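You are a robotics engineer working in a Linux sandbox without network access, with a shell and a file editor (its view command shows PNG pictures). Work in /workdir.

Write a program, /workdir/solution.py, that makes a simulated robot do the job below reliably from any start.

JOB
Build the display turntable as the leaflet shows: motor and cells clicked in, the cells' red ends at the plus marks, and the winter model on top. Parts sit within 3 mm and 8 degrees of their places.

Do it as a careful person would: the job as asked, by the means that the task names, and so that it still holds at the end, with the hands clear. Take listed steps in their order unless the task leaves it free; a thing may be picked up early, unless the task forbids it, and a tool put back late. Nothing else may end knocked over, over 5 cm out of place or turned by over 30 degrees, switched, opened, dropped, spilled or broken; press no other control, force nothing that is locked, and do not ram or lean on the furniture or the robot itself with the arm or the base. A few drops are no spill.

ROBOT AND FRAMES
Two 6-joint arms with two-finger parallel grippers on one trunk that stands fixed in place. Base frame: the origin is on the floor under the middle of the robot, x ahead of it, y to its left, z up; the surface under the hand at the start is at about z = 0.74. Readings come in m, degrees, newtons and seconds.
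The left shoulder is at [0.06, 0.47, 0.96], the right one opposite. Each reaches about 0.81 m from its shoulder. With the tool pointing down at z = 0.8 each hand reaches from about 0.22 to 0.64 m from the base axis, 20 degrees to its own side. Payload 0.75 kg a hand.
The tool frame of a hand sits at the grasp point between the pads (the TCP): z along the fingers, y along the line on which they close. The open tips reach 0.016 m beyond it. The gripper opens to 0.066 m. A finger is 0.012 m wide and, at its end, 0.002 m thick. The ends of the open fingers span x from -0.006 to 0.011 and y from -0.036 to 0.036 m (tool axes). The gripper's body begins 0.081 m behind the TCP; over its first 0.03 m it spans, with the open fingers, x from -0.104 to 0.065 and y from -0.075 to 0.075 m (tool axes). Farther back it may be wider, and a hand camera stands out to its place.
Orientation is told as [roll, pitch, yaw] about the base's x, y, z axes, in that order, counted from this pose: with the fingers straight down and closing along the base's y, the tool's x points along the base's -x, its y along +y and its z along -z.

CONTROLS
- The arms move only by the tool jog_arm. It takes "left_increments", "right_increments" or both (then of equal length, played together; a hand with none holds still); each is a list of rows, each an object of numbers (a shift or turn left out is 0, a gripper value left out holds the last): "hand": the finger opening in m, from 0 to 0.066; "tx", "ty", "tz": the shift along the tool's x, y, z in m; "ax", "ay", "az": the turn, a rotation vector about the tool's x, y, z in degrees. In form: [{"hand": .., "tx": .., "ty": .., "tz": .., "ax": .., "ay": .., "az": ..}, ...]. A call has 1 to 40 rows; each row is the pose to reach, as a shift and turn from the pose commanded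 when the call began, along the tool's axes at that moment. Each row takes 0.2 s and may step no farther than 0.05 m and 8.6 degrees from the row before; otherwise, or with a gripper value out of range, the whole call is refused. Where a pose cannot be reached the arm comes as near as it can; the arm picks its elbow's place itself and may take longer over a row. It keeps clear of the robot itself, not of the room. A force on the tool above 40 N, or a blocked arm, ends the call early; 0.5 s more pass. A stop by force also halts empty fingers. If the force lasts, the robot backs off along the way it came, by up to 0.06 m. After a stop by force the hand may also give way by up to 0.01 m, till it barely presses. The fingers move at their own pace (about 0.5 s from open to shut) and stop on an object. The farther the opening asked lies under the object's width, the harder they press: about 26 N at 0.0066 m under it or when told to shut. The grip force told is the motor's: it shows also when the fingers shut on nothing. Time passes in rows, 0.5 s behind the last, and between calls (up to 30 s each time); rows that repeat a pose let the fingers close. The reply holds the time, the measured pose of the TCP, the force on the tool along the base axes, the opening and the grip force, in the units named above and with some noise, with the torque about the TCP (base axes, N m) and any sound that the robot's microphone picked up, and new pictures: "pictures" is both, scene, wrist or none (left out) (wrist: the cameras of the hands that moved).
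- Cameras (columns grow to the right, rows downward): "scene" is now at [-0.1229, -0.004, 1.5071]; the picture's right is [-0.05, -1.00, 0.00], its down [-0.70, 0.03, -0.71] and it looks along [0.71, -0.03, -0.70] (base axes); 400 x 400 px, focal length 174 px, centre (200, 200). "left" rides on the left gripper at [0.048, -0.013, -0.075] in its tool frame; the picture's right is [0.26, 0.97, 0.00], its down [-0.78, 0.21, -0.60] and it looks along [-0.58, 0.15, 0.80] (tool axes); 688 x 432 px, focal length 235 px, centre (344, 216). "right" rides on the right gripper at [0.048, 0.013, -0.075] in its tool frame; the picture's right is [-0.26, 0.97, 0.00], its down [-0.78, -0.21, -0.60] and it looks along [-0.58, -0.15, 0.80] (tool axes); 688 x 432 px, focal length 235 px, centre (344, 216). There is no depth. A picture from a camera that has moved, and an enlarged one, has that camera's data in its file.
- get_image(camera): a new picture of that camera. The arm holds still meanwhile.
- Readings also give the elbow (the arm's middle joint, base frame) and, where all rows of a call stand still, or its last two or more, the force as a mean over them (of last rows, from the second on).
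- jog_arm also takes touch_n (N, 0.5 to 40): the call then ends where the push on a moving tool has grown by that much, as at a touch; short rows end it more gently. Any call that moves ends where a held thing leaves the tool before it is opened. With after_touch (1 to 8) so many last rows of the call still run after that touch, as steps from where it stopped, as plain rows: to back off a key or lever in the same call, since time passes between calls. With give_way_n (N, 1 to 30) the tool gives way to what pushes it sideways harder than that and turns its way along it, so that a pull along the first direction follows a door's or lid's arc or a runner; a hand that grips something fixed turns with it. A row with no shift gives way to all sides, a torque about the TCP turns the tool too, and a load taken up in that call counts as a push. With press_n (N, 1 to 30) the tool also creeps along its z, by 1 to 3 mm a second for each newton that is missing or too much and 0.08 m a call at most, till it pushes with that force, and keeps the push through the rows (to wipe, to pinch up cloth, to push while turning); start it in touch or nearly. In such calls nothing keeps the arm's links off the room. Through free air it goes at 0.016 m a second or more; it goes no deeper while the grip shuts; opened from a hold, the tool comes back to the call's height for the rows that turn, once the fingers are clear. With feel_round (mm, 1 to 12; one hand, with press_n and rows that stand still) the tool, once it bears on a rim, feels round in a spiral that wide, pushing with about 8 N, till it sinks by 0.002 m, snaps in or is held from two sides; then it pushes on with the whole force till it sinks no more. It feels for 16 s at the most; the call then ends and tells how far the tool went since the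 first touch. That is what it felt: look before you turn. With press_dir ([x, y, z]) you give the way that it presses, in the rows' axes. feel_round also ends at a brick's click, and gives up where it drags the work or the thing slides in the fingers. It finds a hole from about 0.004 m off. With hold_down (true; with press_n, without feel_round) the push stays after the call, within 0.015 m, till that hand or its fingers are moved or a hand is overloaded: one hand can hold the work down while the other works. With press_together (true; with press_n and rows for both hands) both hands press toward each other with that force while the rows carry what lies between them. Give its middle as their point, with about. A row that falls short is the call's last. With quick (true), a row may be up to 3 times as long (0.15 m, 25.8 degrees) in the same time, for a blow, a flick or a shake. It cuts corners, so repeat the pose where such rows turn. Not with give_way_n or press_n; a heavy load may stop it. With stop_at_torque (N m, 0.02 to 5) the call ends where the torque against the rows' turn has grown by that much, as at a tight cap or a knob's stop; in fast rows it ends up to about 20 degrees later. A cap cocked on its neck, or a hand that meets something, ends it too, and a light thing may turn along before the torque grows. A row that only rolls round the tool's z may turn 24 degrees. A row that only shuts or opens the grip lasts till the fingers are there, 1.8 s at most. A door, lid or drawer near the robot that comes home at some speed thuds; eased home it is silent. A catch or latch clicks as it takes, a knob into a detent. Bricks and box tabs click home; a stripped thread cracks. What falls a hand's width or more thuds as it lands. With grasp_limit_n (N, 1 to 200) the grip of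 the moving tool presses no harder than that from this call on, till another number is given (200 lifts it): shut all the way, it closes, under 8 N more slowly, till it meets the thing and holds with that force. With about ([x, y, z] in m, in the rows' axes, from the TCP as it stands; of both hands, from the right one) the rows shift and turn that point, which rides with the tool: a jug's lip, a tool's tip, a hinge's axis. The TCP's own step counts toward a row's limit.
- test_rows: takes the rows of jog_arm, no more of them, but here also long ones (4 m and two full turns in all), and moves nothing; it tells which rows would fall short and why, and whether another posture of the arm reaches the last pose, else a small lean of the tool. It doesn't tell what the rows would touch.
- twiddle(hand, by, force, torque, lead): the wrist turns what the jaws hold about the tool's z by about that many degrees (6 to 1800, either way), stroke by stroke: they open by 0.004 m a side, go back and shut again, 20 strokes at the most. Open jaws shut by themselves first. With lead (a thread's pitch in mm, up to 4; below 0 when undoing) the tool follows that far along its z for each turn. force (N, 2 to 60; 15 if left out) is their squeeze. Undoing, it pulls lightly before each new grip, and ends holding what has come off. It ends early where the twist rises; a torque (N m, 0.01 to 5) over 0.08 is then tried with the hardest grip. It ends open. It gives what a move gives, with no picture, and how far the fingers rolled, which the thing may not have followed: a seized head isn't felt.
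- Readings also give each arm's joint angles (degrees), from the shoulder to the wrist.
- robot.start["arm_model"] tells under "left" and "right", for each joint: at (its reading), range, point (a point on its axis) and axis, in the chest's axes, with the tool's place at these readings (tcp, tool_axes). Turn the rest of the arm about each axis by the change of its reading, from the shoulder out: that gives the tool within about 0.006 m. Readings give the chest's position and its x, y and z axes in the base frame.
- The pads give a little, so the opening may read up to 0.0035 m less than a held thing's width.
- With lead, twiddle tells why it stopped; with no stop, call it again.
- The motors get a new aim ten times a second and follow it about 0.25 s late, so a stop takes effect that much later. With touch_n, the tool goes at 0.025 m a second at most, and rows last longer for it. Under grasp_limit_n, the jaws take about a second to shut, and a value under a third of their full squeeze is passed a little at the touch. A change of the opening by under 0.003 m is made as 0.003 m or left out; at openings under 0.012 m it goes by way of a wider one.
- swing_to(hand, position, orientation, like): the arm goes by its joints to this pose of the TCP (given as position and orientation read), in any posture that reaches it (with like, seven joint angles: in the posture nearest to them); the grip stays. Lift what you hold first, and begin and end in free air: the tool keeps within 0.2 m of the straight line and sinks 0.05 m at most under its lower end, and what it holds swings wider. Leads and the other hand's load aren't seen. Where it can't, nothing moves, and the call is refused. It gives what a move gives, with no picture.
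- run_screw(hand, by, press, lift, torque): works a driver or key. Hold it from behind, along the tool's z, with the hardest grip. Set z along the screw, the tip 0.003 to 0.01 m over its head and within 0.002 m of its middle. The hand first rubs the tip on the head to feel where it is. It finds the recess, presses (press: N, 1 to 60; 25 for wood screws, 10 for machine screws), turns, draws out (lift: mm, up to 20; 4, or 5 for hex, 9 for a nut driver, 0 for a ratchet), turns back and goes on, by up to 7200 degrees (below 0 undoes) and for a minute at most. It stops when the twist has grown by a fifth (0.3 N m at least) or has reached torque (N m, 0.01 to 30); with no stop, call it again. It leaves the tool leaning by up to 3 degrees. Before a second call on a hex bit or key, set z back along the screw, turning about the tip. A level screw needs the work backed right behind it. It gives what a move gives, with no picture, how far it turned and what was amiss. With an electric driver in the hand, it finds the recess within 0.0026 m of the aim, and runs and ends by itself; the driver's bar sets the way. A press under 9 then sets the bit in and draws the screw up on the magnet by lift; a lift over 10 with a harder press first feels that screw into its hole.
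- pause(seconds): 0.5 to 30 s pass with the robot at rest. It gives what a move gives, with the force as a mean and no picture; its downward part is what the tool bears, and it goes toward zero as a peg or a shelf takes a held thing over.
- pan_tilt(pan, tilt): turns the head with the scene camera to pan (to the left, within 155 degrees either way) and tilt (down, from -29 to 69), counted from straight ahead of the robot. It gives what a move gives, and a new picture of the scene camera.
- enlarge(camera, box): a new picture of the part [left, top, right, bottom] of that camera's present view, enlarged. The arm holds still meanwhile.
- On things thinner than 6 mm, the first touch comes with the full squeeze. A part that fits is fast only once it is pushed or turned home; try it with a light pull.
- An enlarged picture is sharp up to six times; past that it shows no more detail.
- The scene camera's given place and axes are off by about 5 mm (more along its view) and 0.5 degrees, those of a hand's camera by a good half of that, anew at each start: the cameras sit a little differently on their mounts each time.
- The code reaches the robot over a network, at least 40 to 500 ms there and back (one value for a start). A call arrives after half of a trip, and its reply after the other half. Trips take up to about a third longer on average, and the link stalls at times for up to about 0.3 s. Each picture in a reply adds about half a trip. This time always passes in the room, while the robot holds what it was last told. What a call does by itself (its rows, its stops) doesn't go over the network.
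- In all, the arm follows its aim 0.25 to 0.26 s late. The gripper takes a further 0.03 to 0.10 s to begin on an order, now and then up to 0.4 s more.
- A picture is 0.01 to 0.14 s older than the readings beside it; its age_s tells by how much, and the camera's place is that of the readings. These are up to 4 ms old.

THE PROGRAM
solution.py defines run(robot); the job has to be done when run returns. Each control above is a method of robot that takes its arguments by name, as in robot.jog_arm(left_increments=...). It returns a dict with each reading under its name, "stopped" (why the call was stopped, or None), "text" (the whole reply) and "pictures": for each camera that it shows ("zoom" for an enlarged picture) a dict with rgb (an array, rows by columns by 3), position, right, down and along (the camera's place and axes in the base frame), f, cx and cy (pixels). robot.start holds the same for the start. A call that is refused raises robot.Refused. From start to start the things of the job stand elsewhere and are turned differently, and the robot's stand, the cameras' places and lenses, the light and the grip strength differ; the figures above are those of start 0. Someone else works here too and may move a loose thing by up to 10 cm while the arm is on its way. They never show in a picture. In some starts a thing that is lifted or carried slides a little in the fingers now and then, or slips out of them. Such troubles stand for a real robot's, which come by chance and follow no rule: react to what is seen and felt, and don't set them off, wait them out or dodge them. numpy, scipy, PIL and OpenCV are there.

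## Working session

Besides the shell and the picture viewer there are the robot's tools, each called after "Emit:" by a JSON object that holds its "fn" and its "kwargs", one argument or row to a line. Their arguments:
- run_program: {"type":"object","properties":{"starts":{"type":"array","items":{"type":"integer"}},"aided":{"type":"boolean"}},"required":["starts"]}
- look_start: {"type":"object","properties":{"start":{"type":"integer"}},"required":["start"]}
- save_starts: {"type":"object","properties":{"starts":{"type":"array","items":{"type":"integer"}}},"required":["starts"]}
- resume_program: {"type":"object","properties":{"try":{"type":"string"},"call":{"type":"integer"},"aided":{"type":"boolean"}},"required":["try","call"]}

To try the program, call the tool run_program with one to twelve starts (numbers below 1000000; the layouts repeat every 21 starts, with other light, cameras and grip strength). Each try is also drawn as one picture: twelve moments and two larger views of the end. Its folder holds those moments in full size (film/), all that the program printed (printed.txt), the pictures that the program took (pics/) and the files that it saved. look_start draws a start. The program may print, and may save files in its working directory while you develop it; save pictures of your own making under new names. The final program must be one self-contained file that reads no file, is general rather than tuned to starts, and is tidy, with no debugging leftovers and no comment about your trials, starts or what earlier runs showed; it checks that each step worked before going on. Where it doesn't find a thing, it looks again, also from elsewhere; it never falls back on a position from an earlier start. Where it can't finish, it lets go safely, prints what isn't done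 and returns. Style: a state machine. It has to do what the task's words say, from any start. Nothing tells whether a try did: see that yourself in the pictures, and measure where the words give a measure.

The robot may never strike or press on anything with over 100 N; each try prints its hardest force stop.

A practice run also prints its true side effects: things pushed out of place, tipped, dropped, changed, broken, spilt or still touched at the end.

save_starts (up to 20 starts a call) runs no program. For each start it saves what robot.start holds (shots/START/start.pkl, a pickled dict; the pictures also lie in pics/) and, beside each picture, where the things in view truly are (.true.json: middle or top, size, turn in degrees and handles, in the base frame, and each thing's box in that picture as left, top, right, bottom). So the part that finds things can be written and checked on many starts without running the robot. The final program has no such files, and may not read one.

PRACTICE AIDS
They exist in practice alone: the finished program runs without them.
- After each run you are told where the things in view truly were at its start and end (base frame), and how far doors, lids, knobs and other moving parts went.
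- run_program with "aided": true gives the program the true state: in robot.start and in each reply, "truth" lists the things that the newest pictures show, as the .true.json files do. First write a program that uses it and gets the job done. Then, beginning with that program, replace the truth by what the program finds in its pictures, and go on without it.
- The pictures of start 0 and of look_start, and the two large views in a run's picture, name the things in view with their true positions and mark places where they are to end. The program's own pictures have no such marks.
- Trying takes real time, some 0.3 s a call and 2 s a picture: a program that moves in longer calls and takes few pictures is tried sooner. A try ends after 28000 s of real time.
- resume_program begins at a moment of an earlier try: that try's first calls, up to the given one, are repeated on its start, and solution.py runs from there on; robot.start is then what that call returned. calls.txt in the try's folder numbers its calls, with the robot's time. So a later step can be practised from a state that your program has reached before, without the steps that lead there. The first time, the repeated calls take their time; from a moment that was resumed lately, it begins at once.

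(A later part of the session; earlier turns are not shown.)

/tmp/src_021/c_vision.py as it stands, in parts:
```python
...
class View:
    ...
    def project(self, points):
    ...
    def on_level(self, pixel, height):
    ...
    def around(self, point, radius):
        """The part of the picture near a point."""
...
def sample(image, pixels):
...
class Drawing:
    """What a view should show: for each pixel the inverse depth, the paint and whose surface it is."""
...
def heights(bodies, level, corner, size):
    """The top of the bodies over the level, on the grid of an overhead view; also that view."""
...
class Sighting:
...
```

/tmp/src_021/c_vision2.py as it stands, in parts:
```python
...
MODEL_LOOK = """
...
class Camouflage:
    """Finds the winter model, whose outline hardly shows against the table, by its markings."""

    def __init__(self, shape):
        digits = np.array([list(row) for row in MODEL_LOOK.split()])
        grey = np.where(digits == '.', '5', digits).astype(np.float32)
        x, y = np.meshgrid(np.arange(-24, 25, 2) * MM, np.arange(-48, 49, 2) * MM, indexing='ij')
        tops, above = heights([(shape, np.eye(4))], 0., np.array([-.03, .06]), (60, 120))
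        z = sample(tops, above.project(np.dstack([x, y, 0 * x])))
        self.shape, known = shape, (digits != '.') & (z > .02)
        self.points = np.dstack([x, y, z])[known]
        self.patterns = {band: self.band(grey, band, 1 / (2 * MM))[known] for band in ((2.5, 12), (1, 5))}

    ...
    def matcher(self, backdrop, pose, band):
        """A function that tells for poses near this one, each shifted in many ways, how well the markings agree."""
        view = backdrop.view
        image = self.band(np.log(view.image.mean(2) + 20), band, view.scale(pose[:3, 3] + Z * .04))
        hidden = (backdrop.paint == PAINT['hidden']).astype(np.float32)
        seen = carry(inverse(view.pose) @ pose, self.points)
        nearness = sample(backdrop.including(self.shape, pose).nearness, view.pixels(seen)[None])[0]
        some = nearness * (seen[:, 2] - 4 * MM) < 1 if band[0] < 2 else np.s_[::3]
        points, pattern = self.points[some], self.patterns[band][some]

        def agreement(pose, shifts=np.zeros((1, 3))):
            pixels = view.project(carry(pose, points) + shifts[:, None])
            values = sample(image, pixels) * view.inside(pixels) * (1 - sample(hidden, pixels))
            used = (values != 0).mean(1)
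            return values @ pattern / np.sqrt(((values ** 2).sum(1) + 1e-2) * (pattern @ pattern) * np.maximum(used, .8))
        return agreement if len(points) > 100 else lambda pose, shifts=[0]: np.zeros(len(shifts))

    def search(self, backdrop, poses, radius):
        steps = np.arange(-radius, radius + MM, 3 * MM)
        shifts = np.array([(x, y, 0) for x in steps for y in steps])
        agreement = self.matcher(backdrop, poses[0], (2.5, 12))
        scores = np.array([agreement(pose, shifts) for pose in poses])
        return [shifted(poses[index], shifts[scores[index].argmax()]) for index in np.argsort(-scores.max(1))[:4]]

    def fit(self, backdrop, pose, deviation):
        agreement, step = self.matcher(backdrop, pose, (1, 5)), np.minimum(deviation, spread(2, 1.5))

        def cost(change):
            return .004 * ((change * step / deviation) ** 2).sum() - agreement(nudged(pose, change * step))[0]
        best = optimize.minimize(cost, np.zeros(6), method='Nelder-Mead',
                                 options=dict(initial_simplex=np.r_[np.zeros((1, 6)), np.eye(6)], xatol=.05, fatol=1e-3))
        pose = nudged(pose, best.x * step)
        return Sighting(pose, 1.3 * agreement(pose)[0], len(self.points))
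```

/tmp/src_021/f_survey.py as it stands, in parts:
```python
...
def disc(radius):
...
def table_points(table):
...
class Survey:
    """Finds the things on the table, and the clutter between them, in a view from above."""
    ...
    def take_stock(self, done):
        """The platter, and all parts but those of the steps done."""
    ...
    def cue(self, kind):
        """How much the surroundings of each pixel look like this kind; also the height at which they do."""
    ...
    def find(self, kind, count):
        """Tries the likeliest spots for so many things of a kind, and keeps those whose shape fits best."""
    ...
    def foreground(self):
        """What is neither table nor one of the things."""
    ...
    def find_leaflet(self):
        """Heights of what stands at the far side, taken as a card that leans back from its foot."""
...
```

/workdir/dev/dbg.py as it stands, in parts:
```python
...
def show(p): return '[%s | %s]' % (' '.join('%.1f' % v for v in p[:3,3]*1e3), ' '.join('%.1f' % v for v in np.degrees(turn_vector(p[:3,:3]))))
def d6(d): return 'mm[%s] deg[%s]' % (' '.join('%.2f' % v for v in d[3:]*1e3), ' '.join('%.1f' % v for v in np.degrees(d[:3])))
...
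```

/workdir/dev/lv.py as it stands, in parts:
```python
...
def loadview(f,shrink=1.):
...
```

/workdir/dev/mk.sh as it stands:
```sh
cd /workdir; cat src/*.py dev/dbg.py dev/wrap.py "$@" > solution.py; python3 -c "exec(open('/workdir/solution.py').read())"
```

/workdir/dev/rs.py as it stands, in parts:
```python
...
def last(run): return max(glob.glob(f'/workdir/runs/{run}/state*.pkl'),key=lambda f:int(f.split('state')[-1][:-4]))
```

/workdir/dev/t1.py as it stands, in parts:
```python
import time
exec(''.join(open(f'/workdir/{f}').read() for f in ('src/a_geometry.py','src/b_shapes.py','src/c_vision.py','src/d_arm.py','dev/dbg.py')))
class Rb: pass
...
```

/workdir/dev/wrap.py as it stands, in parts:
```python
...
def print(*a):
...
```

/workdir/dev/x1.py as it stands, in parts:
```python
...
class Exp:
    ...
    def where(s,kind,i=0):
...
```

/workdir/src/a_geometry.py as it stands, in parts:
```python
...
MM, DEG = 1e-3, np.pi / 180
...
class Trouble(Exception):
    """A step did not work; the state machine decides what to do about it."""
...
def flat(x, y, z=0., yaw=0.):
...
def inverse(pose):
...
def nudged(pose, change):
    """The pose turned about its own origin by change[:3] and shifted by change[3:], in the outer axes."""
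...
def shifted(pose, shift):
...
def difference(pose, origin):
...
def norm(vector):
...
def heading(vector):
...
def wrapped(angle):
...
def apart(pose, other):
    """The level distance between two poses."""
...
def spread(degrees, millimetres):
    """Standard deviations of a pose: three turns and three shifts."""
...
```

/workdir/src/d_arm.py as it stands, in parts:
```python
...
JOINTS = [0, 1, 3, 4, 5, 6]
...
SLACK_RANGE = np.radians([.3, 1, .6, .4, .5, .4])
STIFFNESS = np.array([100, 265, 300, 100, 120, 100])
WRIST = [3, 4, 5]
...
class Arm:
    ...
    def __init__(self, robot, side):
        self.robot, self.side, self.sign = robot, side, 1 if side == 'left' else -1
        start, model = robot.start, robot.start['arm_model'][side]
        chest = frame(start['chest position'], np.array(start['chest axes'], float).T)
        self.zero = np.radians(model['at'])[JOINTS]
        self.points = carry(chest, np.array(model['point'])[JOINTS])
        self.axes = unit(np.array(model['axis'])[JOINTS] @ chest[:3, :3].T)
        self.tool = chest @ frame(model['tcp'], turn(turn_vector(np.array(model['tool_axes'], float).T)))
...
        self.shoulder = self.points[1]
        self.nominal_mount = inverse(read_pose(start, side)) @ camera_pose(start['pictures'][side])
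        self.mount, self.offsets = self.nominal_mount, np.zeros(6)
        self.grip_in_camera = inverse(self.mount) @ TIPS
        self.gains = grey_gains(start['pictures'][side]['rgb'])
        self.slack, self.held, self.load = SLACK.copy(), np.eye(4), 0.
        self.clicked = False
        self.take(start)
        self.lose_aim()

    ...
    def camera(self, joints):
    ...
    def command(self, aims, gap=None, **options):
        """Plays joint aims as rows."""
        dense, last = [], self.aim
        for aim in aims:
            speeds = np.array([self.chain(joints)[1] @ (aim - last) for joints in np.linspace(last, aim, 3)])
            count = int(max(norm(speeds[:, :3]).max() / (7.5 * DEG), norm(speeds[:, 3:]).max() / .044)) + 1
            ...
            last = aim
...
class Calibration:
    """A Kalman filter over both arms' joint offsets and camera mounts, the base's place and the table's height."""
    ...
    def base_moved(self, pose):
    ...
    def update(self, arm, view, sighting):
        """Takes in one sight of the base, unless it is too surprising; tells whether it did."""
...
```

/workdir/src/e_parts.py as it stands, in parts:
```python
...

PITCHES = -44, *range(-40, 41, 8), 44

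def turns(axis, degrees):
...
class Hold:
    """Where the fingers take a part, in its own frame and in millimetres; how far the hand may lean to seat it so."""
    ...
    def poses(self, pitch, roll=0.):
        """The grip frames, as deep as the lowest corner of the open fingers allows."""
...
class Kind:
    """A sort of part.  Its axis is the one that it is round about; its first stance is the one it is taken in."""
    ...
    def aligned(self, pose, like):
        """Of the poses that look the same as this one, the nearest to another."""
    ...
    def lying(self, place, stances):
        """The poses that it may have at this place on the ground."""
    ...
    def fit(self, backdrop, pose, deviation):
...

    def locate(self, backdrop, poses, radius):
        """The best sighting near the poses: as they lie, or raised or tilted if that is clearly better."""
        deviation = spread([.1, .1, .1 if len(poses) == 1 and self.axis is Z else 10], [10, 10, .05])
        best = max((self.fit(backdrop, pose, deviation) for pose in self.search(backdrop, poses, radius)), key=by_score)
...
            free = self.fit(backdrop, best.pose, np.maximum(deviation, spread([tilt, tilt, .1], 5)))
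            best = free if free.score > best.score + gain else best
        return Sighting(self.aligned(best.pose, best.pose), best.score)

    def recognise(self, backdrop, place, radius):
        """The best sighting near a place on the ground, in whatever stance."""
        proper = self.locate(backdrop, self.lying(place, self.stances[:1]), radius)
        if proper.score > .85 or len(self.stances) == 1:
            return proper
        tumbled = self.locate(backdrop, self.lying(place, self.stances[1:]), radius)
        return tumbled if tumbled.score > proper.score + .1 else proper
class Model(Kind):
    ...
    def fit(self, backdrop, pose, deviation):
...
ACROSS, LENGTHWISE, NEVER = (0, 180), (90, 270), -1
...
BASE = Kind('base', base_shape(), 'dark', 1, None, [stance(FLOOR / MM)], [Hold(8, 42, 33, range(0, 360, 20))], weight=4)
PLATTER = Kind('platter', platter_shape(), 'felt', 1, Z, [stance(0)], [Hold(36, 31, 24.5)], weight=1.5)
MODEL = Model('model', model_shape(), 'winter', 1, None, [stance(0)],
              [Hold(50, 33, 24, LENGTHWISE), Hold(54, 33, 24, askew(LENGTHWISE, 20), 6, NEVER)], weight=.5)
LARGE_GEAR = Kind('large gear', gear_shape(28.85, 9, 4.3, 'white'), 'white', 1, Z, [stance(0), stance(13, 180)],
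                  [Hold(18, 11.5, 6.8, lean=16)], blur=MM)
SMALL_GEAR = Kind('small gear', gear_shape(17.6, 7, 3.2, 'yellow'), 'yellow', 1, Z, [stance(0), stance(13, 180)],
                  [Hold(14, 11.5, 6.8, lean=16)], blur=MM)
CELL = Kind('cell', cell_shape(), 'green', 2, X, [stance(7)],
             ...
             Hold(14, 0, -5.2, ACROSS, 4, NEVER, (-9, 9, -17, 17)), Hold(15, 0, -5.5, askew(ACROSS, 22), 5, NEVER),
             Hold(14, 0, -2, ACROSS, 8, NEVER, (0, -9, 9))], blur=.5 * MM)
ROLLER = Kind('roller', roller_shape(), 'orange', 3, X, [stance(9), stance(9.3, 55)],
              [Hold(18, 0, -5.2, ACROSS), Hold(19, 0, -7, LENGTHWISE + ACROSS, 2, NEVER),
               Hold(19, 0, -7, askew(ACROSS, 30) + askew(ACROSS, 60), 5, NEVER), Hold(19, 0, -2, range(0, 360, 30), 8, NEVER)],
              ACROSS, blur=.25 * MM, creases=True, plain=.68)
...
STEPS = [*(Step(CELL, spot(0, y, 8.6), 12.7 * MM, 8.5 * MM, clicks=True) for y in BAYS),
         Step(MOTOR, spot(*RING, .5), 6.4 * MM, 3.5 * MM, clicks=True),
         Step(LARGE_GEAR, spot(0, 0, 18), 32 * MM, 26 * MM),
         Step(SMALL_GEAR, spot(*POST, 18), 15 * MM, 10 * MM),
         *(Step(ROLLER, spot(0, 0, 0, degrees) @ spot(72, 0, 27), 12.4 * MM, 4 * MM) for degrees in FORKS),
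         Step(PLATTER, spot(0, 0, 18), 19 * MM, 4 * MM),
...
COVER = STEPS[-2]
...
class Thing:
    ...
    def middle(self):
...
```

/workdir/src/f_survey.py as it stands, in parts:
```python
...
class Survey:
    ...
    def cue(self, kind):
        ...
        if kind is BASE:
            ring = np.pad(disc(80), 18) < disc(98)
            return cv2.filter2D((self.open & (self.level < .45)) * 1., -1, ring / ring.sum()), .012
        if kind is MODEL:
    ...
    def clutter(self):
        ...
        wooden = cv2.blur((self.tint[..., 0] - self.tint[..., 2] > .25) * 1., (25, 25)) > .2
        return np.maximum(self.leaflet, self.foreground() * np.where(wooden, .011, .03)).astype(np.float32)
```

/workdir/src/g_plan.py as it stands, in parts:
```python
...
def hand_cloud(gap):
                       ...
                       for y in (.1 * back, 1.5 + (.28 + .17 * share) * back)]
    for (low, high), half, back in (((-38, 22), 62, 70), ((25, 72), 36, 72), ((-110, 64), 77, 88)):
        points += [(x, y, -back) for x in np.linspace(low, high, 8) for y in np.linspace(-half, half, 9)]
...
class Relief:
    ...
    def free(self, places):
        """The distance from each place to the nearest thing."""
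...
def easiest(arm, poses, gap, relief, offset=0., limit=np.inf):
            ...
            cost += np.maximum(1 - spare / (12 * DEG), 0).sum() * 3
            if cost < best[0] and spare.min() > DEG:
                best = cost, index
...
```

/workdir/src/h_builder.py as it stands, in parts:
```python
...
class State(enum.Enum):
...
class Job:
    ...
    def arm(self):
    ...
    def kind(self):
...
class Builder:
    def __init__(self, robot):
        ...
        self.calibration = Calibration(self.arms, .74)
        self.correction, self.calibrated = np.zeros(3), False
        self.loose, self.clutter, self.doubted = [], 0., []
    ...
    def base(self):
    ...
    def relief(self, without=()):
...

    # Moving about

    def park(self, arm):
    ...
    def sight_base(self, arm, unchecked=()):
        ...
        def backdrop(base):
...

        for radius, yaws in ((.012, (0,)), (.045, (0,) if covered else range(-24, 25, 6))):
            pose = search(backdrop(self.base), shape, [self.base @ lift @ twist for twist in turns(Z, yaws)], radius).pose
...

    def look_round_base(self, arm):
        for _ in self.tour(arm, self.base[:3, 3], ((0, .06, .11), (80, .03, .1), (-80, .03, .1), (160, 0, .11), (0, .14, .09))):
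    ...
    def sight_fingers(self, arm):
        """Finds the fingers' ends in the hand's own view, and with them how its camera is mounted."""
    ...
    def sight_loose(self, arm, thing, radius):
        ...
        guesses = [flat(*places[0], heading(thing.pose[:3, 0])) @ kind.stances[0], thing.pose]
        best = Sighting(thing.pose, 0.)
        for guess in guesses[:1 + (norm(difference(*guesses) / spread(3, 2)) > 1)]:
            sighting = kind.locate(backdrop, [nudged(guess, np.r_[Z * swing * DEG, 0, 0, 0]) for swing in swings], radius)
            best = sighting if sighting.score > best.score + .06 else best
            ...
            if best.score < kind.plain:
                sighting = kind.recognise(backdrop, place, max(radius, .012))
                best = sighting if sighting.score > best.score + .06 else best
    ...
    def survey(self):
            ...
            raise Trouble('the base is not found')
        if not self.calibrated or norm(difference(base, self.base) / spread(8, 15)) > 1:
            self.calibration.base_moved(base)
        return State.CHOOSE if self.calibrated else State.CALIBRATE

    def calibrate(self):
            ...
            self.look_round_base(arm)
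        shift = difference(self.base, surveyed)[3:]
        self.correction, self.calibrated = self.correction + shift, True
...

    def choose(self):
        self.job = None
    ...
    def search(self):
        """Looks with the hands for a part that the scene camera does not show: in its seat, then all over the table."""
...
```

View /tmp/a.png

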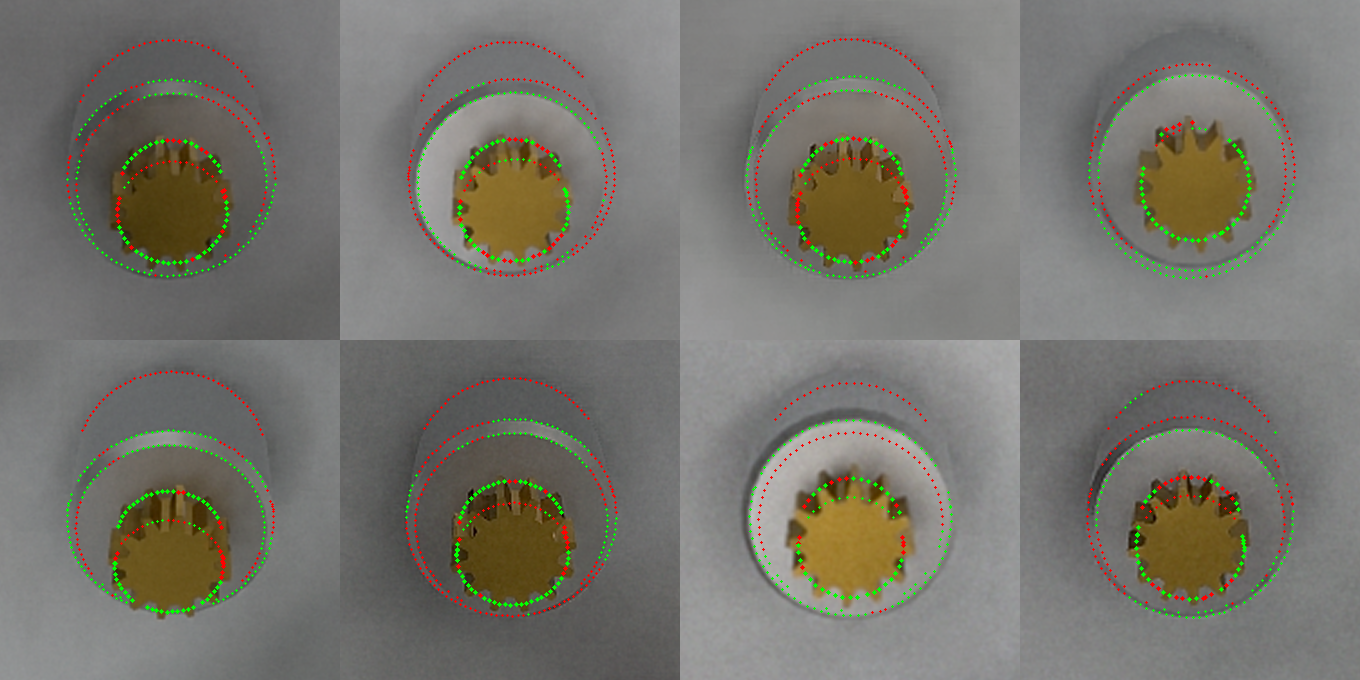

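```bash
cd /workdir; python3 - <<'E'
def sub(f,a,b,n=1):
    s=open(f).read(); assert s.count(a)>=1,(f,a); open(f,'w').write(s.replace(a,b))
f='src/e_parts.py'
sub(f,'''    def locate(self, backdrop, poses, radius):
        """The best sighting near the poses: as they lie, or raised or tilted if that is clearly better."""''','''    def locate(self, backdrop, poses, radius, propped=False):
        """The best sighting near the poses: as they lie or, if it may be propped up, raised or tilted."""''')
sub(f,"for tilt, gain in ((.1, .08), (8, (1 - self.plain) / 2)):","for tilt, gain in ((.1, .08), (8, (1 - self.plain) / 2)) if propped else ():")
sub(f,"best = free if free.score > best.score + gain else best","best = free if free.score > best.score + gain and free.pose[2, 3] > poses[0][2, 3] - 4 * MM else best")
sub(f,"def recognise(self, backdrop, place, radius):","def recognise(self, backdrop, place, radius, propped=False):")
sub(f,"self.stances[:1]), radius)","self.stances[:1]), radius, propped)")
sub(f,"self.stances[1:]), radius)","self.stances[1:]), radius, propped)")
sub(f,"PITCHES = -44, *range(-40, 41, 8), 44","PITCHES = -44, *range(-48, 49, 8), 44")
sub(f,"[Hold(18, 11.5, 6.8, lean=16)]","[Hold(18, 11.5, 6.8, lean=16), Hold(18, 12, 6.2, cost=4, lean=NEVER)]")
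sub(f,"[Hold(14, 11.5, 6.8, lean=16)]","[Hold(14, 11.5, 6.8, lean=16), Hold(14, 12, 6.2, cost=4, lean=NEVER)]")
sub(f,"Hold(14, 0, -2, ACROSS, 8, NEVER, (0, -9, 9))","Hold(14, 0, -2.7, ACROSS, 7, NEVER, (0, -9, 9, -17, 17))")
sub(f,"Hold(19, 0, -2, range(0, 360, 30), 8, NEVER)","Hold(19, 0, -2.7, range(0, 360, 30), 8, NEVER)")
f='src/d_arm.py'
sub(f,"""        self.limits = np.clip(np.radians(model['range'])[JOINTS] + [.5 * DEG, -.5 * DEG],
                              np.radians([[-172], [-45], [18], [-102], [10], [-172]]),
                              np.radians([[172], [70], [157], [102], [117], [172]]))
""","""        self.range = np.radians(model['range'])[JOINTS]
        self.limits = np.clip(self.range + [-.3 * DEG, .3 * DEG], *EASY_RANGE[..., None])
""")
sub(f,"STIFFNESS = ","EASY_RANGE = np.radians([[-172, -45, 18, -102, 10, -172], [172, 90, 157, 102, 117, 172]])\nSTIFFNESS = ")
sub(f,"""        for aim in aims:
            speeds""","""        for aim in np.clip(aims, *(self.range + [.1 * DEG, -.1 * DEG]).T):
            speeds""")
sub('src/g_plan.py',"spare.min() > DEG","spare.min() > .6 * DEG")
sub('src/g_plan.py',"((25, 72), 36, 72)","((25, 70), 36, 74)")
f='src/f_survey.py'
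sub(f,"""            ring = np.pad(disc(80), 18) < disc(98)
            return cv2.filter2D((self.open & (self.level < .45)) * 1., -1, ring / ring.sum()), .012""",
"""            rim, outside = np.pad(disc(80), 36) < np.pad(disc(98), 18), np.pad(disc(103), 13) < disc(116)
            return cv2.filter2D((self.open & (self.level < .45)) * 1., -1, rim / rim.sum() - outside / outside.sum()), .012""")
sub(f,"""        return np.maximum(self.leaflet, self.foreground() * np.where(wooden, .011, .03)).astype(np.float32)""",
"""        odd, tops = self.foreground(), self.view.project(table_points(self.table + .01))
        return np.maximum(self.leaflet, odd * np.where(wooden, .011 * sample(odd, tops), .03)).astype(np.float32)""")
f='src/h_builder.py'
s=open(f).read()
i=s.index("        for radius, yaws in ((.012, (0,))"); j=s.index("    def look_round_base")
s=s[:i]+'''        def match(base, radius, yaws=(0,)):
            pose = search(backdrop(base), shape, [base @ twist @ lift for twist in turns(Z, yaws)], radius).pose
            for _ in range(2):
                sighting = fit(backdrop(pose @ inverse(lift)), shape, pose, pose, spread(5, 15))
                pose = sighting.pose
            pose = COVER.kind.aligned(pose, base) @ inverse(lift) if covered else pose
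            return replace(sighting, pose=pose, score=sighting.score * (sighting.count > 80))

        best = match(self.base, .012)
        if best.score < .78:
            moved = match(self.base, .06)
            level = flat(*moved.pose[:2, 3], self.base[2, 3], heading(self.base[:3, 0]))
            turned = moved if covered else match(level, .008, range(0, 360, 5))
            best = max(best, moved, turned, key=by_score)
        if best.score < .6:
            raise Trouble('the base is not where it was')
        if not self.calibration.update(arm, view, best) and best.score > .68:
            self.calibration.base_moved(best.pose)
            self.calibration.update(arm, view, best)
        return arm.camera(arm.joints) @ inverse(view.pose) @ best.pose

'''+s[j:]
open(f,'w').write(s)
sub(f,"""        best = Sighting(thing.pose, 0.)
""","""        propped = self.relief(without=[thing]).free(thing.middle[None])[0] < kind.radius + .012
        best = Sighting(thing.pose, 0.)
""")
sub(f,"""            sighting = kind.locate(backdrop, [nudged(guess, np.r_[Z * swing * DEG, 0, 0, 0]) for swing in swings], radius)""",
"""            poses = [nudged(guess, np.r_[Z * swing * DEG, 0, 0, 0]) for swing in swings]
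            sighting = kind.locate(backdrop, poses, radius, propped)""")
sub(f,"kind.recognise(backdrop, place, max(radius, .012))","kind.recognise(backdrop, place, max(radius, .012), propped)")
sub(f,"""        if not self.calibrated or norm(difference(base, self.base) / spread(8, 15)) > 1:
            self.calibration.base_moved(base)
        return State.CHOOSE if self.calibrated else State.CALIBRATE
""","""        if self.calibrated and self.agree(base):
            return State.CHOOSE
        self.calibration.base_moved(base)
        return State.CHOOSE if self.calibrated else State.CALIBRATE
""")
s=open(f).read()
i=s.index("        shift = difference(self.base, surveyed)[3:]"); j=s.index("    def choose(self)")
s=s[:i]+'''        self.calibrated = True
        return State.CHOOSE if self.agree(surveyed) else State.SURVEY

'''+s[j:]
s=s.replace('''    # Moving about
''','''    def agree(self, surveyed):
        """Shifts the survey so that its base is where the hands see it, unless the base must have moved."""
        change = difference(self.base, surveyed)
        shift = change[3:]
        if norm(shift + self.correction) > .025 or abs(change[2]) > 8 * DEG:
            return False
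        self.correction = self.correction + shift
        for thing in self.loose:
            thing.pose = shifted(thing.pose, shift)
        self.clutter = ndimage.shift(self.clutter, (-shift[1] / MM, shift[0] / MM), order=0, mode='nearest')
        return True

    # Moving about
''')
open(f,'w').write(s)
E
sh dev/mk.sh; grep -h "table 7" runs/02[12]*/dev.txt runs/021*/printed.txt| cut -c1-200
```

```text
  39     [ 0.77  0.1  -0.11 -0.14 -2.86 -2.15 -0.97 -0.09 -0.08  0.29  1.16  2.07] table 740.6 [ 8.4  -1.21  0.64]
  39     [-1.91 -0.2   0.08  2.42  2.28 -0.16  1.75  0.36 -0.31 -2.42 -2.48 -1.84] table 740.0 [-2.21  9.29 -0.01]
  39     [ 2.01  0.28 -0.27 -5.22 -0.32  2.98  0.83  0.29 -0.27 -2.29 -0.11 -0.05] table 740.0 [-55.97  32.73  -0.  ]
  39     [ 0.58  0.11 -0.27 -1.15  0.21  1.11  1.11  0.26  0.08 -2.63 -0.41 -0.49] table 740.7 [-0.38  7.43  0.7 ]
  39     [-1.59 -0.23 -0.04  4.16  0.23  1.55 -0.66 -0.31  0.3   1.6  -1.21 -2.23] table 740.7 [ 9.06 -3.06  0.73]
  39     [-1.16 -0.22  0.05  3.71 -0.07 -1.04 -1.19 -0.15  0.07  2.47  0.63 -1.78] table 740.3 [  2.9  -17.37   0.33]
  39     [-0.5   0.04  0.04 -0.73  1.41  3.32  1.31  0.21 -0.34 -0.93 -2.1  -1.78] table 740.0 [0.5 5.  0. ]
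  39     [-0.18  0.07 -0.13  0.25 -1.62 -1.92  1.71  0.11 -0.06 -4.13 -2.31  4.16] table 740.3 [4.97 7.33 0.34]
  39     [ 0.85  0.14  0.01 -2.83 -0.12 -0.55 -0.31  0.09 -0.12  1.46 -0.37 -0.82] table 740.3 [-12.03   7.66   0.32]
  38     [-0.93  0.07  0.15 -0.98  0.81 -0.39  0.43 -0.07 -0.37  1.96 -2.85 -2.77] table 741.2 [ 0.53 16.96  1.2 ]
  39     [ 1.46  0.2  -0.32 -3.47 -0.98  3.44 -1.27 -0.24  0.02  2.72  0.95 -0.7 ] table 741.0 [-0.36 -9.14  0.97]
  39     [ 0.9   0.33  0.02 -3.27  1.8   0.34  0.25  0.03 -0.07 -0.18  1.44  0.59] table 740.5 [ 3.11 11.83  0.53]
  38     [ 0.9   0.1   0.4  -1.38 -0.78  4.46 -1.91 -0.06 -0.04  2.98  3.55 -0.74] table 739.8 [ 6.59  5.09 -0.19]
  39     [ 0.32 -0.03 -0.13 -1.07  1.36  1.7  -0.93 -0.14  0.13  2.89  0.62 -1.07] table 739.8 [10.04 11.29 -0.18]
  39     [ 0.91  0.09 -0.25 -1.85 -0.61 -1.24 -0.8   0.18 -0.43  0.7   1.87 -3.22] table 741.2 [-1.35 -2.43  1.16]
```

```bash
cd /workdir; python3 - <<'E'
def sub(f,a,b,n=1):
    s=open(f).read(); assert s.count(a)>=1,(f,a); open(f,'w').write(s.replace(a,b))
f='src/h_builder.py'
s=open(f).read()
i=s.index("    def agree("); j=s.index("    # Moving about")
s=s[:i]+'''    def agrees(self, surveyed, distance):
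        """Whether the survey has the base about where the hands saw it last."""
        return norm(difference(self.base, surveyed) / spread(8, distance / MM)) < 1

    def align_survey(self, surveyed):
        """Shifts all that the survey has found, so that its base is where the hands see it."""
        shift = difference(self.base, surveyed)[3:]
        self.correction = self.correction + shift
        for thing in self.loose:
            thing.pose = shifted(thing.pose, shift)
        self.clutter = ndimage.shift(self.clutter, (-shift[1] / MM, shift[0] / MM), order=0, mode='nearest')
        return State.CHOOSE

'''+s[j:]
i=s.index("        if self.calibrated and self.agree(base):"); j=s.index("    def choose(self)")
s=s[:i]+'''        earlier, self.base_in_scene = self.base_in_scene, shifted(base, -self.correction)
        if self.calibrated and (self.agrees(base, .012) or apart(earlier, self.base_in_scene) < 3 * MM):
            return self.align_survey(base)
        self.calibration.base_moved(base)
        return State.CALIBRATE

    def calibrate(self):
        """Both hands look at the base from all sides.  If it is far from where the survey had it, it may have been moved."""
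        surveyed = self.base
        if not self.calibrated:
            for arm in self.arms:
                self.sight_fingers(arm)
            self.calibration = Calibration(self.arms, self.table)
            self.calibration.base_moved(surveyed)
        for arm in self.arms[::-1]:
            self.look_round_base(arm)
        self.calibrated = True
        return self.align_survey(surveyed) if self.agrees(surveyed, .02) else State.SURVEY

'''+s[j:]
s=s.replace("self.correction, self.calibrated = np.zeros(3), False","self.correction, self.base_in_scene, self.calibrated = np.zeros(3), None, False")
open(f,'w').write(s)
E
sh dev/mk.sh
cat > dev/t6.py <<'E'
exec(open('/workdir/dev/lv.py').read())
import sys
for f in sys.argv[1:]:
    v,_=loadview(f); t=time.time(); sv=Survey(v,.7405,[]); n=int(f.split('/')[-1].split('_')[1]); th=sv.take_stock(STEPS[:1] if n>100 else [])
    print(f.split('/')[-2:], '%.0fs'%(time.time()-t), 'base',sv.base and '%.2f'%sv.base.score,' '.join('%s %.2f'%(t.kind.name[:3],t.score) for t in th))
E
python3 dev/t6.py runs/022_start6/v006_119_survey.pkl runs/022_start*/v001_*survey.pkl
```

```text
['022_start6', 'v006_119_survey.pkl'] 13s base 0.94 pla 1.00 lar 1.00 cel 0.71 rol 0.88 rol 0.84 rol 0.76 sma 0.76 mot 0.83
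['022_start0', 'v001_13_survey.pkl'] 6s base 0.95 pla 1.00 mod 0.81 lar 0.69 cel 0.98 cel 0.96 rol 0.93 rol 0.91 rol 0.90 sma 0.71 mot 0.65
['022_start1', 'v001_13_survey.pkl'] 7s base 0.98 pla 1.00 mod 1.01 lar 0.79 cel 0.90 cel 0.89 rol 0.90 rol 0.88 rol 0.69 sma 1.00 mot 0.85
['022_start10', 'v001_13_survey.pkl'] 7s base 0.97 pla 1.00 mod 1.00 lar 1.00 cel 0.82 cel 0.69 rol 0.94 rol 0.86 rol 0.79 sma 0.79 mot 0.78
['022_start11', 'v001_13_survey.pkl'] 5s base 0.99 pla 0.93 mod 0.91 lar 0.99 cel 0.77 cel 0.74 rol 0.88 rol 0.88 rol 0.81 sma 0.86 mot 0.85
['022_start13', 'v001_13_survey.pkl'] 6s base 0.98 pla 1.00 mod 0.88 lar 0.84 cel 0.75 cel 0.65 rol 0.87 rol 0.83 rol 0.81 sma 0.76 mot 0.80
['022_start14', 'v001_13_survey.pkl'] 4s base 0.98 pla 1.00 mod 0.89 lar 0.89 cel 0.96 cel 0.93 rol 0.92 rol 0.91 rol 0.90 sma 0.81 mot 0.86
['022_start2', 'v001_13_survey.pkl'] 7s base 0.87 pla 0.71 mod 0.85 lar 0.80 cel 0.91 cel 0.80 rol 0.85 rol 0.84 rol 0.82 sma 0.73 mot 0.71
['022_start3', 'v001_13_survey.pkl'] 6s base 0.80 pla 0.98 mod 0.94 lar 0.83 cel 0.88 cel 0.70 rol 0.90 rol 0.84 rol 0.82 sma 0.77 mot 0.74
['022_start5', 'v001_13_survey.pkl'] 7s base 0.97 pla 1.00 mod 0.92 lar 0.74 cel 0.92 cel 0.90 rol 0.95 rol 0.95 rol 0.76 sma 0.73 mot 0.79
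['022_start6', 'v001_12_survey.pkl'] 12s base 0.97 pla 1.00 mod 0.75 lar 1.00 cel 0.84 cel 0.64 rol 0.88 rol 0.83 rol 0.76 sma 0.76 mot 0.82
['022_start7', 'v001_13_survey.pkl'] 5s base 0.99 pla 1.00 mod 0.98 lar 1.00 cel 0.98 cel 0.96 rol 0.93 rol 0.91 rol 0.87 sma 0.78 mot 0.87
['022_start8', 'v001_13_survey.pkl'] 6s base 0.99 pla 1.00 mod 0.88 lar 0.70 cel 0.98 cel 0.95 rol 0.92 rol 0.88 rol 0.86 sma 0.73 mot 0.86
```

```bash
cd /workdir; cat > dev/t7.py <<'E'
exec(open('/workdir/dev/lv.py').read())
import sys
o=Kind.locate
def loc(s,bd,poses,r,propped=False):
    dev=spread([.1, .1, .1 if len(poses) == 1 and s.axis is Z else 10], [10, 10, .05])
    b=o(s,bd,poses,r); 
    if s is MODEL: print('   model',show(poses[0]),'->',show(b.pose),'%.2f'%b.score)
    elif b.score>.55 and b.score<.85:
        a=s.fit(bd,b.pose,dev); c=s.fit(bd,b.pose,np.maximum(dev,spread(.1,5))); d=s.fit(bd,b.pose,np.maximum(dev,spread([8,8,.1],5)))
        print('  ',s.name,'%.2f again %.2f raised %.2f tilt %.2f'%(b.score,a.score,c.score,d.score),d6(difference(d.pose,b.pose)))
    return b
Kind.locate=loc
for f in sys.argv[1:]:
    v,_=loadview(f); sv=Survey(v,.7405,[]); n=int(f.split('/')[-1].split('_')[1]); print(f); th=sv.take_stock(STEPS[:1] if n>100 else [])
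E
python3 dev/t7.py runs/022_start6/v006_119_survey.pkl runs/022_start{6,13,2}/v001_*survey.pkl
```

```text
runs/022_start6/v006_119_survey.pkl
   model [624.9 -395.4 740.5 | 0.0 0.0 0.0] -> [590.6 -381.3 740.5 | 0.0 0.0 -56.0] 0.38
   model [297.2 102.6 748.5 | 0.0 0.0 0.0] -> [318.5 64.7 748.5 | 0.0 0.0 10.3] 0.43
   model [814.3 -613.7 740.5 | 0.0 0.0 0.0] -> [780.6 -611.1 740.5 | 0.0 0.1 -83.7] 0.47
   model [707.5 -613.7 740.5 | 0.0 0.0 0.0] -> [685.6 -611.4 740.5 | -0.0 -0.0 -84.2] 0.43
   model [259.5 49.7 740.5 | 0.0 0.0 0.0] -> [261.6 12.4 740.5 | -0.0 0.0 -25.4] 0.28
   model [375.9 277.5 740.5 | 0.0 0.0 0.0] -> [374.7 323.1 740.5 | 0.0 -0.0 70.4] 0.34
   cell 0.71 again 0.67 raised 0.69 tilt 0.94 mm[-2.11 0.35 -1.66] deg[-1.0 11.5 3.3]
   roller 0.79 again 0.86 raised 0.81 tilt 0.95 mm[1.66 0.32 -1.03] deg[-6.5 0.5 3.8]
   roller 0.76 again 0.79 raised 0.81 tilt 0.85 mm[1.00 0.21 -0.94] deg[5.8 3.5 -3.3]
   roller 0.79 again 0.77 raised 0.78 tilt 0.74 mm[0.48 0.14 -0.98] deg[-0.1 7.5 5.1]
   roller 0.84 again 0.84 raised 0.85 tilt 0.88 mm[1.19 0.39 -0.71] deg[-1.8 -3.1 -1.8]
   roller 0.84 again 0.88 raised 0.87 tilt 0.90 mm[1.40 0.55 -0.79] deg[-0.1 -6.0 -1.4]
   small gear 0.76 again 0.76 raised 0.76 tilt 0.93 mm[1.05 0.31 0.01] deg[-2.1 7.9 0.0]
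   small gear 0.56 again 0.58 raised 0.57 tilt 0.84 mm[3.36 1.00 -1.06] deg[-2.1 7.7 -0.0]
   small gear 0.76 again 0.76 raised 0.76 tilt 0.93 mm[1.59 0.58 -0.31] deg[-2.6 8.0 -0.0]
   small gear 0.56 again 0.56 raised 0.57 tilt 0.85 mm[3.61 1.01 -1.11] deg[-2.2 8.0 0.0]
   small gear 0.76 again 0.76 raised 0.76 tilt 0.93 mm[1.37 0.49 -0.26] deg[-2.5 7.6 -0.0]
   small gear 0.76 again 0.76 raised 0.76 tilt 0.93 mm[1.64 0.52 -0.35] deg[-2.7 7.7 -0.0]
   small gear 0.56 again 0.56 raised 0.57 tilt 0.87 mm[3.49 0.99 -0.96] deg[-1.8 8.0 0.0]
   motor 0.83 again 0.84 raised 0.78 tilt 0.87 mm[1.04 -0.01 -1.93] deg[-1.0 2.2 -0.0]
runs/022_start6/v001_12_survey.pkl
   model [622.8 -410.9 740.5 | 0.0 0.0 0.0] -> [588.5 -397.8 740.5 | 0.0 0.1 -55.7] 0.43
   model [437.0 -23.7 748.5 | 0.0 0.0 0.0] -> [414.3 -4.1 748.5 | -0.0 -0.0 -45.0] 0.34
   model [374.2 260.2 740.5 | 0.0 0.0 0.0] -> [375.1 305.0 740.5 | -0.0 -0.0 69.5] 0.34
   model [520.6 15.2 748.5 | 0.0 0.0 0.0] -> [570.3 -6.5 748.5 | 0.0 0.0 -0.3] 0.43
   model [449.4 -94.0 748.5 | 0.0 0.0 0.0] -> [514.2 -134.2 748.5 | 0.0 -0.0 -97.5] 0.35
   model [689.0 -427.2 740.5 | 0.0 0.0 0.0] -> [642.8 -415.4 740.5 | -0.1 0.1 -105.5] 0.75
   cell 0.84 again 0.84 raised 0.88 tilt 0.96 mm[0.35 0.34 -0.73] deg[8.4 1.3 1.1]
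   cell 0.64 again 0.67 raised 0.63 tilt 0.88 mm[-2.06 0.34 -1.61] deg[-1.1 11.5 3.3]
   roller 0.83 again 0.85 raised 0.90 tilt 0.93 mm[1.21 0.28 -0.81] deg[-7.5 2.9 3.9]
   roller 0.76 again 0.82 raised 0.77 tilt 0.85 mm[1.05 0.19 -1.08] deg[5.5 3.9 -4.1]
   roller 0.77 again 0.77 raised 0.79 tilt 0.77 mm[0.42 0.13 -0.91] deg[-1.2 6.8 3.5]
   roller 0.83 again 0.85 raised 0.90 tilt 0.93 mm[1.21 0.28 -0.81] deg[-7.5 2.9 3.9]
   roller 0.58 again 0.53 raised 0.53 tilt 0.62 mm[-0.70 -0.24 0.12] deg[-0.5 1.0 7.2]
   small gear 0.76 again 0.76 raised 0.76 tilt 0.93 mm[2.01 0.62 -0.93] deg[-2.3 8.4 0.0]
   small gear 0.56 again 0.56 raised 0.59 tilt 0.86 mm[3.80 1.20 -1.23] deg[-2.4 8.0 0.0]
   small gear 0.76 again 0.76 raised 0.76 tilt 0.90 mm[1.91 0.57 -1.06] deg[-2.3 8.1 -0.0]
   small gear 0.73 again 0.75 raised 0.76 tilt 0.93 mm[2.34 0.76 -1.10] deg[-2.1 8.2 -0.0]
   small gear 0.60 again 0.60 raised 0.59 tilt 0.84 mm[3.76 1.22 -1.22] deg[-2.4 7.8 0.0]
   motor 0.82 again 0.80 raised 0.78 tilt 0.81 mm[0.97 -0.03 -1.96] deg[-1.4 2.6 -0.0]
runs/022_start13/v001_13_survey.pkl
   model [551.8 -450.2 740.5 | 0.0 0.0 0.0] -> [551.9 -471.8 740.5 | 0.0 -0.1 178.9] 0.88
   large gear 0.84 again 0.85 raised 1.00 tilt 0.94 mm[1.15 0.54 -1.15] deg[-1.7 4.0 0.0]
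   large gear 0.63 again 0.63 raised 0.87 tilt 0.90 mm[1.34 0.61 -3.36] deg[-2.1 4.9 -0.0]
   cell 0.75 again 0.75 raised 0.78 tilt 0.87 mm[0.93 0.28 -0.74] deg[-6.5 4.3 -0.7]
   cell 0.65 again 0.67 raised 0.69 tilt 0.78 mm[2.50 -0.15 -1.63] deg[-10.1 6.6 -3.9]
   roller 0.81 again 0.84 raised 0.81 tilt 0.91 mm[1.59 0.36 -1.26] deg[8.1 0.6 5.6]
   roller 0.69 again 0.73 raised 0.80 tilt 0.83 mm[0.22 -0.11 -0.69] deg[-8.2 -5.9 0.2]
   roller 0.83 again 0.87 raised 0.88 tilt 0.88 mm[1.20 -0.00 -1.30] deg[-7.2 -6.0 1.9]
   roller 0.77 again 0.78 raised 0.81 tilt 0.40 mm[4.93 0.86 -0.22] deg[-4.3 7.2 2.4]
   small gear 0.72 again 0.75 raised 0.74 tilt 0.89 mm[2.09 0.87 -0.90] deg[-3.4 8.0 0.0]
   small gear 0.57 again 0.57 raised 0.61 tilt 0.82 mm[4.43 1.88 -1.73] deg[-3.3 7.7 0.0]
   small gear 0.71 again 0.72 raised 0.76 tilt 0.90 mm[2.23 0.97 -1.00] deg[-3.5 7.9 -0.0]
   small gear 0.76 again 0.72 raised 0.76 tilt 0.93 mm[2.43 1.08 -1.23] deg[-3.8 7.7 -0.0]
   small gear 0.73 again 0.72 raised 0.76 tilt 0.92 mm[2.08 0.93 -0.98] deg[-3.5 7.5 -0.0]
   motor 0.80 again 0.80 raised 0.76 tilt 0.77 mm[0.56 -0.28 -1.41] deg[-2.0 2.8 -0.0]
runs/022_start2/v001_13_survey.pkl
   platter 0.71 again 0.82 raised 1.00 tilt 1.00 mm[9.41 -3.43 -10.08] deg[0.1 -0.5 -0.0]
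   model [360.7 -498.2 740.5 | 0.0 0.0 0.0] -> [384.5 -496.5 740.5 | -0.0 0.0 -87.9] 0.85
   large gear 0.80 again 0.77 raised 0.84 tilt 0.96 mm[1.69 0.30 -0.84] deg[-0.7 3.6 0.0]
   large gear 0.59 again 0.59 raised 0.65 tilt 0.85 mm[4.22 0.72 -2.33] deg[-0.8 4.4 0.0]
   large gear 0.78 again 0.80 raised 0.85 tilt 0.96 mm[1.91 0.35 -1.11] deg[-0.6 3.5 0.0]
   large gear 0.61 again 0.59 raised 0.67 tilt 0.86 mm[1.81 0.33 -2.62] deg[-0.8 4.4 0.0]
   cell 0.80 again 0.76 raised 0.72 tilt 0.80 mm[0.89 0.21 -1.06] deg[5.6 -1.3 0.7]
   roller 0.82 again 0.78 raised 0.83 tilt 0.92 mm[0.50 -0.28 -0.94] deg[-7.5 6.2 -4.0]
   roller 0.84 again 0.85 raised 0.83 tilt 0.90 mm[2.03 0.88 -0.83] deg[4.0 -5.4 -1.0]
   small gear 0.73 again 0.73 raised 0.76 tilt 0.93 mm[2.40 -0.22 -1.17] deg[0.8 9.2 0.0]
   small gear 0.73 again 0.73 raised 0.76 tilt 0.93 mm[2.64 -0.25 -1.39] deg[0.9 9.2 -0.0]
   small gear 0.55 again 0.55 raised 0.56 tilt 0.83 mm[0.97 -0.05 -2.63] deg[1.3 9.4 -0.0]
   small gear 0.73 again 0.73 raised 0.76 tilt 0.93 mm[2.84 -0.26 -1.68] deg[0.7 9.0 -0.0]
   small gear 0.73 again 0.73 raised 0.76 tilt 0.93 mm[2.42 -0.17 -1.24] deg[0.9 9.1 -0.0]
   motor 0.71 again 0.74 raised 0.68 tilt 0.69 mm[0.53 -0.28 -1.87] deg[-2.2 3.7 -0.0]
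```

```bash
cd /workdir; python3 - <<'E'
f='src/e_parts.py'
s=open(f).read()
i=s.index("        for tilt, gain in ((.1, .08)"); j=s.index("    def recognise")
s=s[:i]+'''        level = best
        for tilt, gain in ((.1, .08), (8, (1 - self.plain) / 2)):
            free = self.fit(backdrop, best.pose, np.maximum(deviation, spread([tilt, tilt, .1], 5)))
            best = free if free.score > best.score + gain else best
        pose = best.pose if propped and best.pose[2, 3] > level.pose[2, 3] - 4 * MM else level.pose
        return Sighting(self.aligned(pose, pose), best.score)

'''+s[j:]
open(f,'w').write(s)
E
cat > dev/t8.py <<'E'
exec(open('/workdir/dev/lv.py').read())
import sys
for f in ['runs/022_start6/v006_119_survey.pkl']+sorted(glob.glob('runs/022_start*/v001_*survey.pkl')):
    v,_=loadview(f); sv=Survey(v,.7405,[]); sv.find(PLATTER,1); sv.find(BASE,1); sv.open&=sv.find_leaflet()==0
    strength,h=sv.cue(MODEL); px=cv2.minMaxLoc(strength)[3]; place=v.on_level(np.array(px),.7405+h)-Z*h
    bd=Drawing(v.around(place+Z*h,MODEL.radius+.048+.035),[]); poses=MODEL.lying(place,MODEL.stances); m=MODEL.markings
    steps=np.arange(-.048,.049,.003); shifts=np.array([(x,y,0) for x in steps for y in steps]); ag=m.matcher(bd,poses[0],(2.5,12))
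    sc=np.array([ag(p,shifts) for p in poses]); order=np.argsort(-sc.max(1))[:14]
    print(f.split('/')[1],' '.join('%d:%.2f/%.2f'%(i*12,sc[i].max(),m.fit(bd,shifted(poses[i],shifts[sc[i].argmax()]),spread([.1,.1,10],[10,10,.05])).score) for i in order[:9]))
E
python3 dev/t8.py
```

```text
022_start6 300:0.62/0.38 288:0.60/0.34 312:0.60/0.30 324:0.57/0.32 276:0.57/0.38 252:0.55/0.76 336:0.52/0.36 264:0.52/0.35 240:0.51/0.30
022_start0 240:0.60/0.81 300:0.59/0.35 312:0.58/0.27 288:0.57/0.36 324:0.55/0.29 252:0.54/0.79 276:0.53/0.27 336:0.51/0.29 12:0.48/0.34
022_start1 12:0.59/1.01 300:0.49/0.31 312:0.48/0.36 252:0.47/0.23 288:0.46/0.31 276:0.45/0.24 324:0.45/0.35 264:0.44/0.26 228:0.44/0.29
022_start10 144:0.56/1.00 156:0.45/1.00 300:0.42/0.21 288:0.41/0.21 168:0.39/0.31 240:0.39/0.34 336:0.38/0.46 312:0.37/0.28 180:0.37/0.36
022_start11 36:0.54/0.91 312:0.54/0.43 324:0.53/0.42 252:0.52/0.26 264:0.51/0.27 300:0.51/0.37 240:0.49/0.32 336:0.49/0.42 276:0.48/0.32
022_start13 180:0.52/0.88 300:0.48/0.26 288:0.45/0.26 192:0.43/0.86 312:0.43/0.27 216:0.42/0.33 276:0.41/0.24 324:0.40/0.37 336:0.39/0.20
022_start14 348:0.63/0.89 0:0.49/0.89 336:0.45/0.88 300:0.41/0.32 312:0.40/0.31 324:0.40/0.24 288:0.37/0.24 12:0.37/0.33 24:0.36/0.36
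022_start2 276:0.56/0.85 300:0.50/0.26 312:0.49/0.31 204:0.48/0.23 216:0.48/0.21 288:0.47/0.36 228:0.46/0.25 240:0.46/0.27 324:0.46/0.26
022_start3 12:0.53/0.94 312:0.51/0.32 300:0.50/0.36 0:0.46/0.93 276:0.46/0.28 264:0.46/0.26 288:0.45/0.34 324:0.45/0.32 228:0.44/0.27
022_start5 60:0.60/0.92 252:0.52/0.46 288:0.50/0.30 264:0.49/0.45 312:0.48/0.30 36:0.47/0.34 324:0.47/0.23 300:0.46/0.29 72:0.46/0.90
022_start6 300:0.62/0.43 288:0.60/0.34 312:0.60/0.29 276:0.58/0.34 324:0.57/0.30 252:0.54/0.75 336:0.53/0.31 240:0.51/0.32 264:0.51/0.34
022_start7 0:0.57/0.97 300:0.50/0.34 12:0.49/0.98 312:0.48/0.34 288:0.46/0.33 276:0.43/0.27 324:0.43/0.28 264:0.42/0.24 252:0.41/0.24
022_start8 72:0.56/0.88 300:0.53/0.35 312:0.51/0.29 288:0.50/0.39 84:0.49/0.89 324:0.47/0.35 276:0.46/0.38 264:0.44/0.35 48:0.44/0.37
```

```bash
cd /workdir; cat > dev/t8.py <<'E'
exec(open('/workdir/dev/lv.py').read())
import sys
true={'6':254.5,'0':242,'1':11,'10':146,'11':38,'13':179,'14':348,'2':271,'3':9,'5':61,'7':3,'8':76}
for f in ['runs/022_start6/v006_119_survey.pkl']+sorted(glob.glob('runs/022_start*/v001_*survey.pkl')):
    v,_=loadview(f); sv=Survey(v,.7405,[]); sv.find(PLATTER,1); sv.find(BASE,1); sv.open&=sv.find_leaflet()==0
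    strength,h=sv.cue(MODEL); px=cv2.minMaxLoc(strength)[3]; place=v.on_level(np.array(px),.7405+h)-Z*h
    bd=Drawing(v.around(place+Z*h,MODEL.radius+.048+.035),[]); m=MODEL.markings; out=[]
    digits = np.array([list(row) for row in MODEL_LOOK.split()]); grey = np.where(digits == '.', '5', digits).astype(np.float32)
    x, y = np.meshgrid(np.arange(-24, 25, 2) * MM, np.arange(-48, 49, 2) * MM, indexing='ij')
    tops, above = heights([(m.shape, np.eye(4))], 0., np.array([-.03, .06]), (60, 120)); known=(digits!='.')&(sample(tops, above.project(np.dstack([x, y, 0 * x])))>.02)
    for band,st,dy in (((2.5,12),3,12),((2.5,5),3,12),((2,4),3,12),((2,4),2,6),((2,3),2,6)):
        m.patterns[band]=m.band(grey,band,1/(2*MM))[known]; t=time.time()
        yaws=np.arange(0,360,dy); poses=[flat(*place,a*DEG) for a in yaws]
        steps=np.arange(-.048,.049,st*MM); shifts=np.array([(x,y,0) for x in steps for y in steps]); ag=m.matcher(bd,poses[0],band)
        sc=np.array([ag(p,shifts).max() for p in poses]); d=np.abs(wrapped((yaws-true[f.split('/')[1][9:]])*DEG))/DEG
        out.append('%.2f/%.2f'%(sc[d<8].max(),sc[d>20].max()))
    print(f.split('/')[1],'  '.join(out),'%.1fs'%(time.time()-t))
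E
python3 dev/t8.py
```

```text
022_start6 0.55/0.62  0.53/0.34  0.51/0.32  0.54/0.32  0.52/0.31 4.8s
022_start0 0.60/0.59  0.57/0.33  0.54/0.30  0.57/0.31  0.55/0.30 4.9s
022_start1 0.59/0.49  0.67/0.31  0.64/0.30  0.63/0.28  0.59/0.28 4.9s
022_start10 0.56/0.42  0.62/0.33  0.61/0.32  0.63/0.33  0.60/0.30 5.1s
022_start11 0.54/0.54  0.57/0.41  0.55/0.37  0.58/0.38  0.57/0.35 5.6s
022_start13 0.52/0.48  0.60/0.34  0.60/0.31  0.61/0.31  0.59/0.26 5.5s
022_start14 0.63/0.41  0.61/0.31  0.55/0.28  0.61/0.31  0.55/0.27 5.3s
022_start2 0.56/0.50  0.53/0.33  0.47/0.28  0.51/0.30  0.47/0.27 5.3s
022_start3 0.53/0.51  0.60/0.32  0.57/0.27  0.64/0.30  0.62/0.30 4.9s
022_start5 0.60/0.52  0.59/0.39  0.57/0.34  0.63/0.36  0.61/0.36 5.1s
022_start6 0.54/0.62  0.50/0.34  0.47/0.31  0.53/0.31  0.50/0.30 5.3s
022_start7 0.57/0.50  0.57/0.31  0.52/0.27  0.65/0.29  0.61/0.29 5.5s
022_start8 0.56/0.53  0.52/0.36  0.47/0.30  0.58/0.31  0.56/0.30 5.4s
```

```bash
cd /workdir; python3 - <<'E'
def sub(f,a,b,n=1):
    s=open(f).read(); assert s.count(a)>=1,(f,a); open(f,'w').write(s.replace(a,b))
f='src/c_vision2.py'
sub(f,"for band in ((2.5, 12), (1, 5))}","for band in (self.COARSE, self.FINE)}")
sub(f,"poses[0], (2.5, 12))","poses[0], self.COARSE)")
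sub(f,"pose, (1, 5))","pose, self.FINE)")
sub(f,"if band[0] < 2 else","if band is self.FINE else")
sub(f,'''by its markings."""
''','''by its markings."""
    COARSE, FINE = (2.2, 4.5), (1, 5)
''')
E
sh dev/mk.sh; python3 dev/t6.py runs/022_start6/v006_119_survey.pkl runs/022_start{2,13,0}/v001_*survey.pkl
```

```text
['022_start6', 'v006_119_survey.pkl'] 17s base 0.94 pla 1.00 mod 0.76 lar 1.00 cel 0.94 rol 0.88 rol 0.84 rol 0.76 sma 0.93 mot 0.83
['022_start2', 'v001_13_survey.pkl'] 8s base 1.00 pla 1.00 mod 0.85 lar 0.96 cel 0.91 cel 0.80 rol 0.85 rol 0.84 rol 0.82 sma 0.93 mot 0.71
['022_start13', 'v001_13_survey.pkl'] 8s base 0.98 pla 1.00 mod 0.88 lar 1.00 cel 0.78 cel 0.75 rol 0.87 rol 0.83 rol 0.81 sma 0.89 mot 0.80
['022_start0', 'v001_13_survey.pkl'] 7s base 0.95 pla 1.00 mod 0.81 lar 0.90 cel 0.98 cel 0.96 rol 0.93 rol 0.91 rol 0.90 sma 0.90 mot 0.65
```

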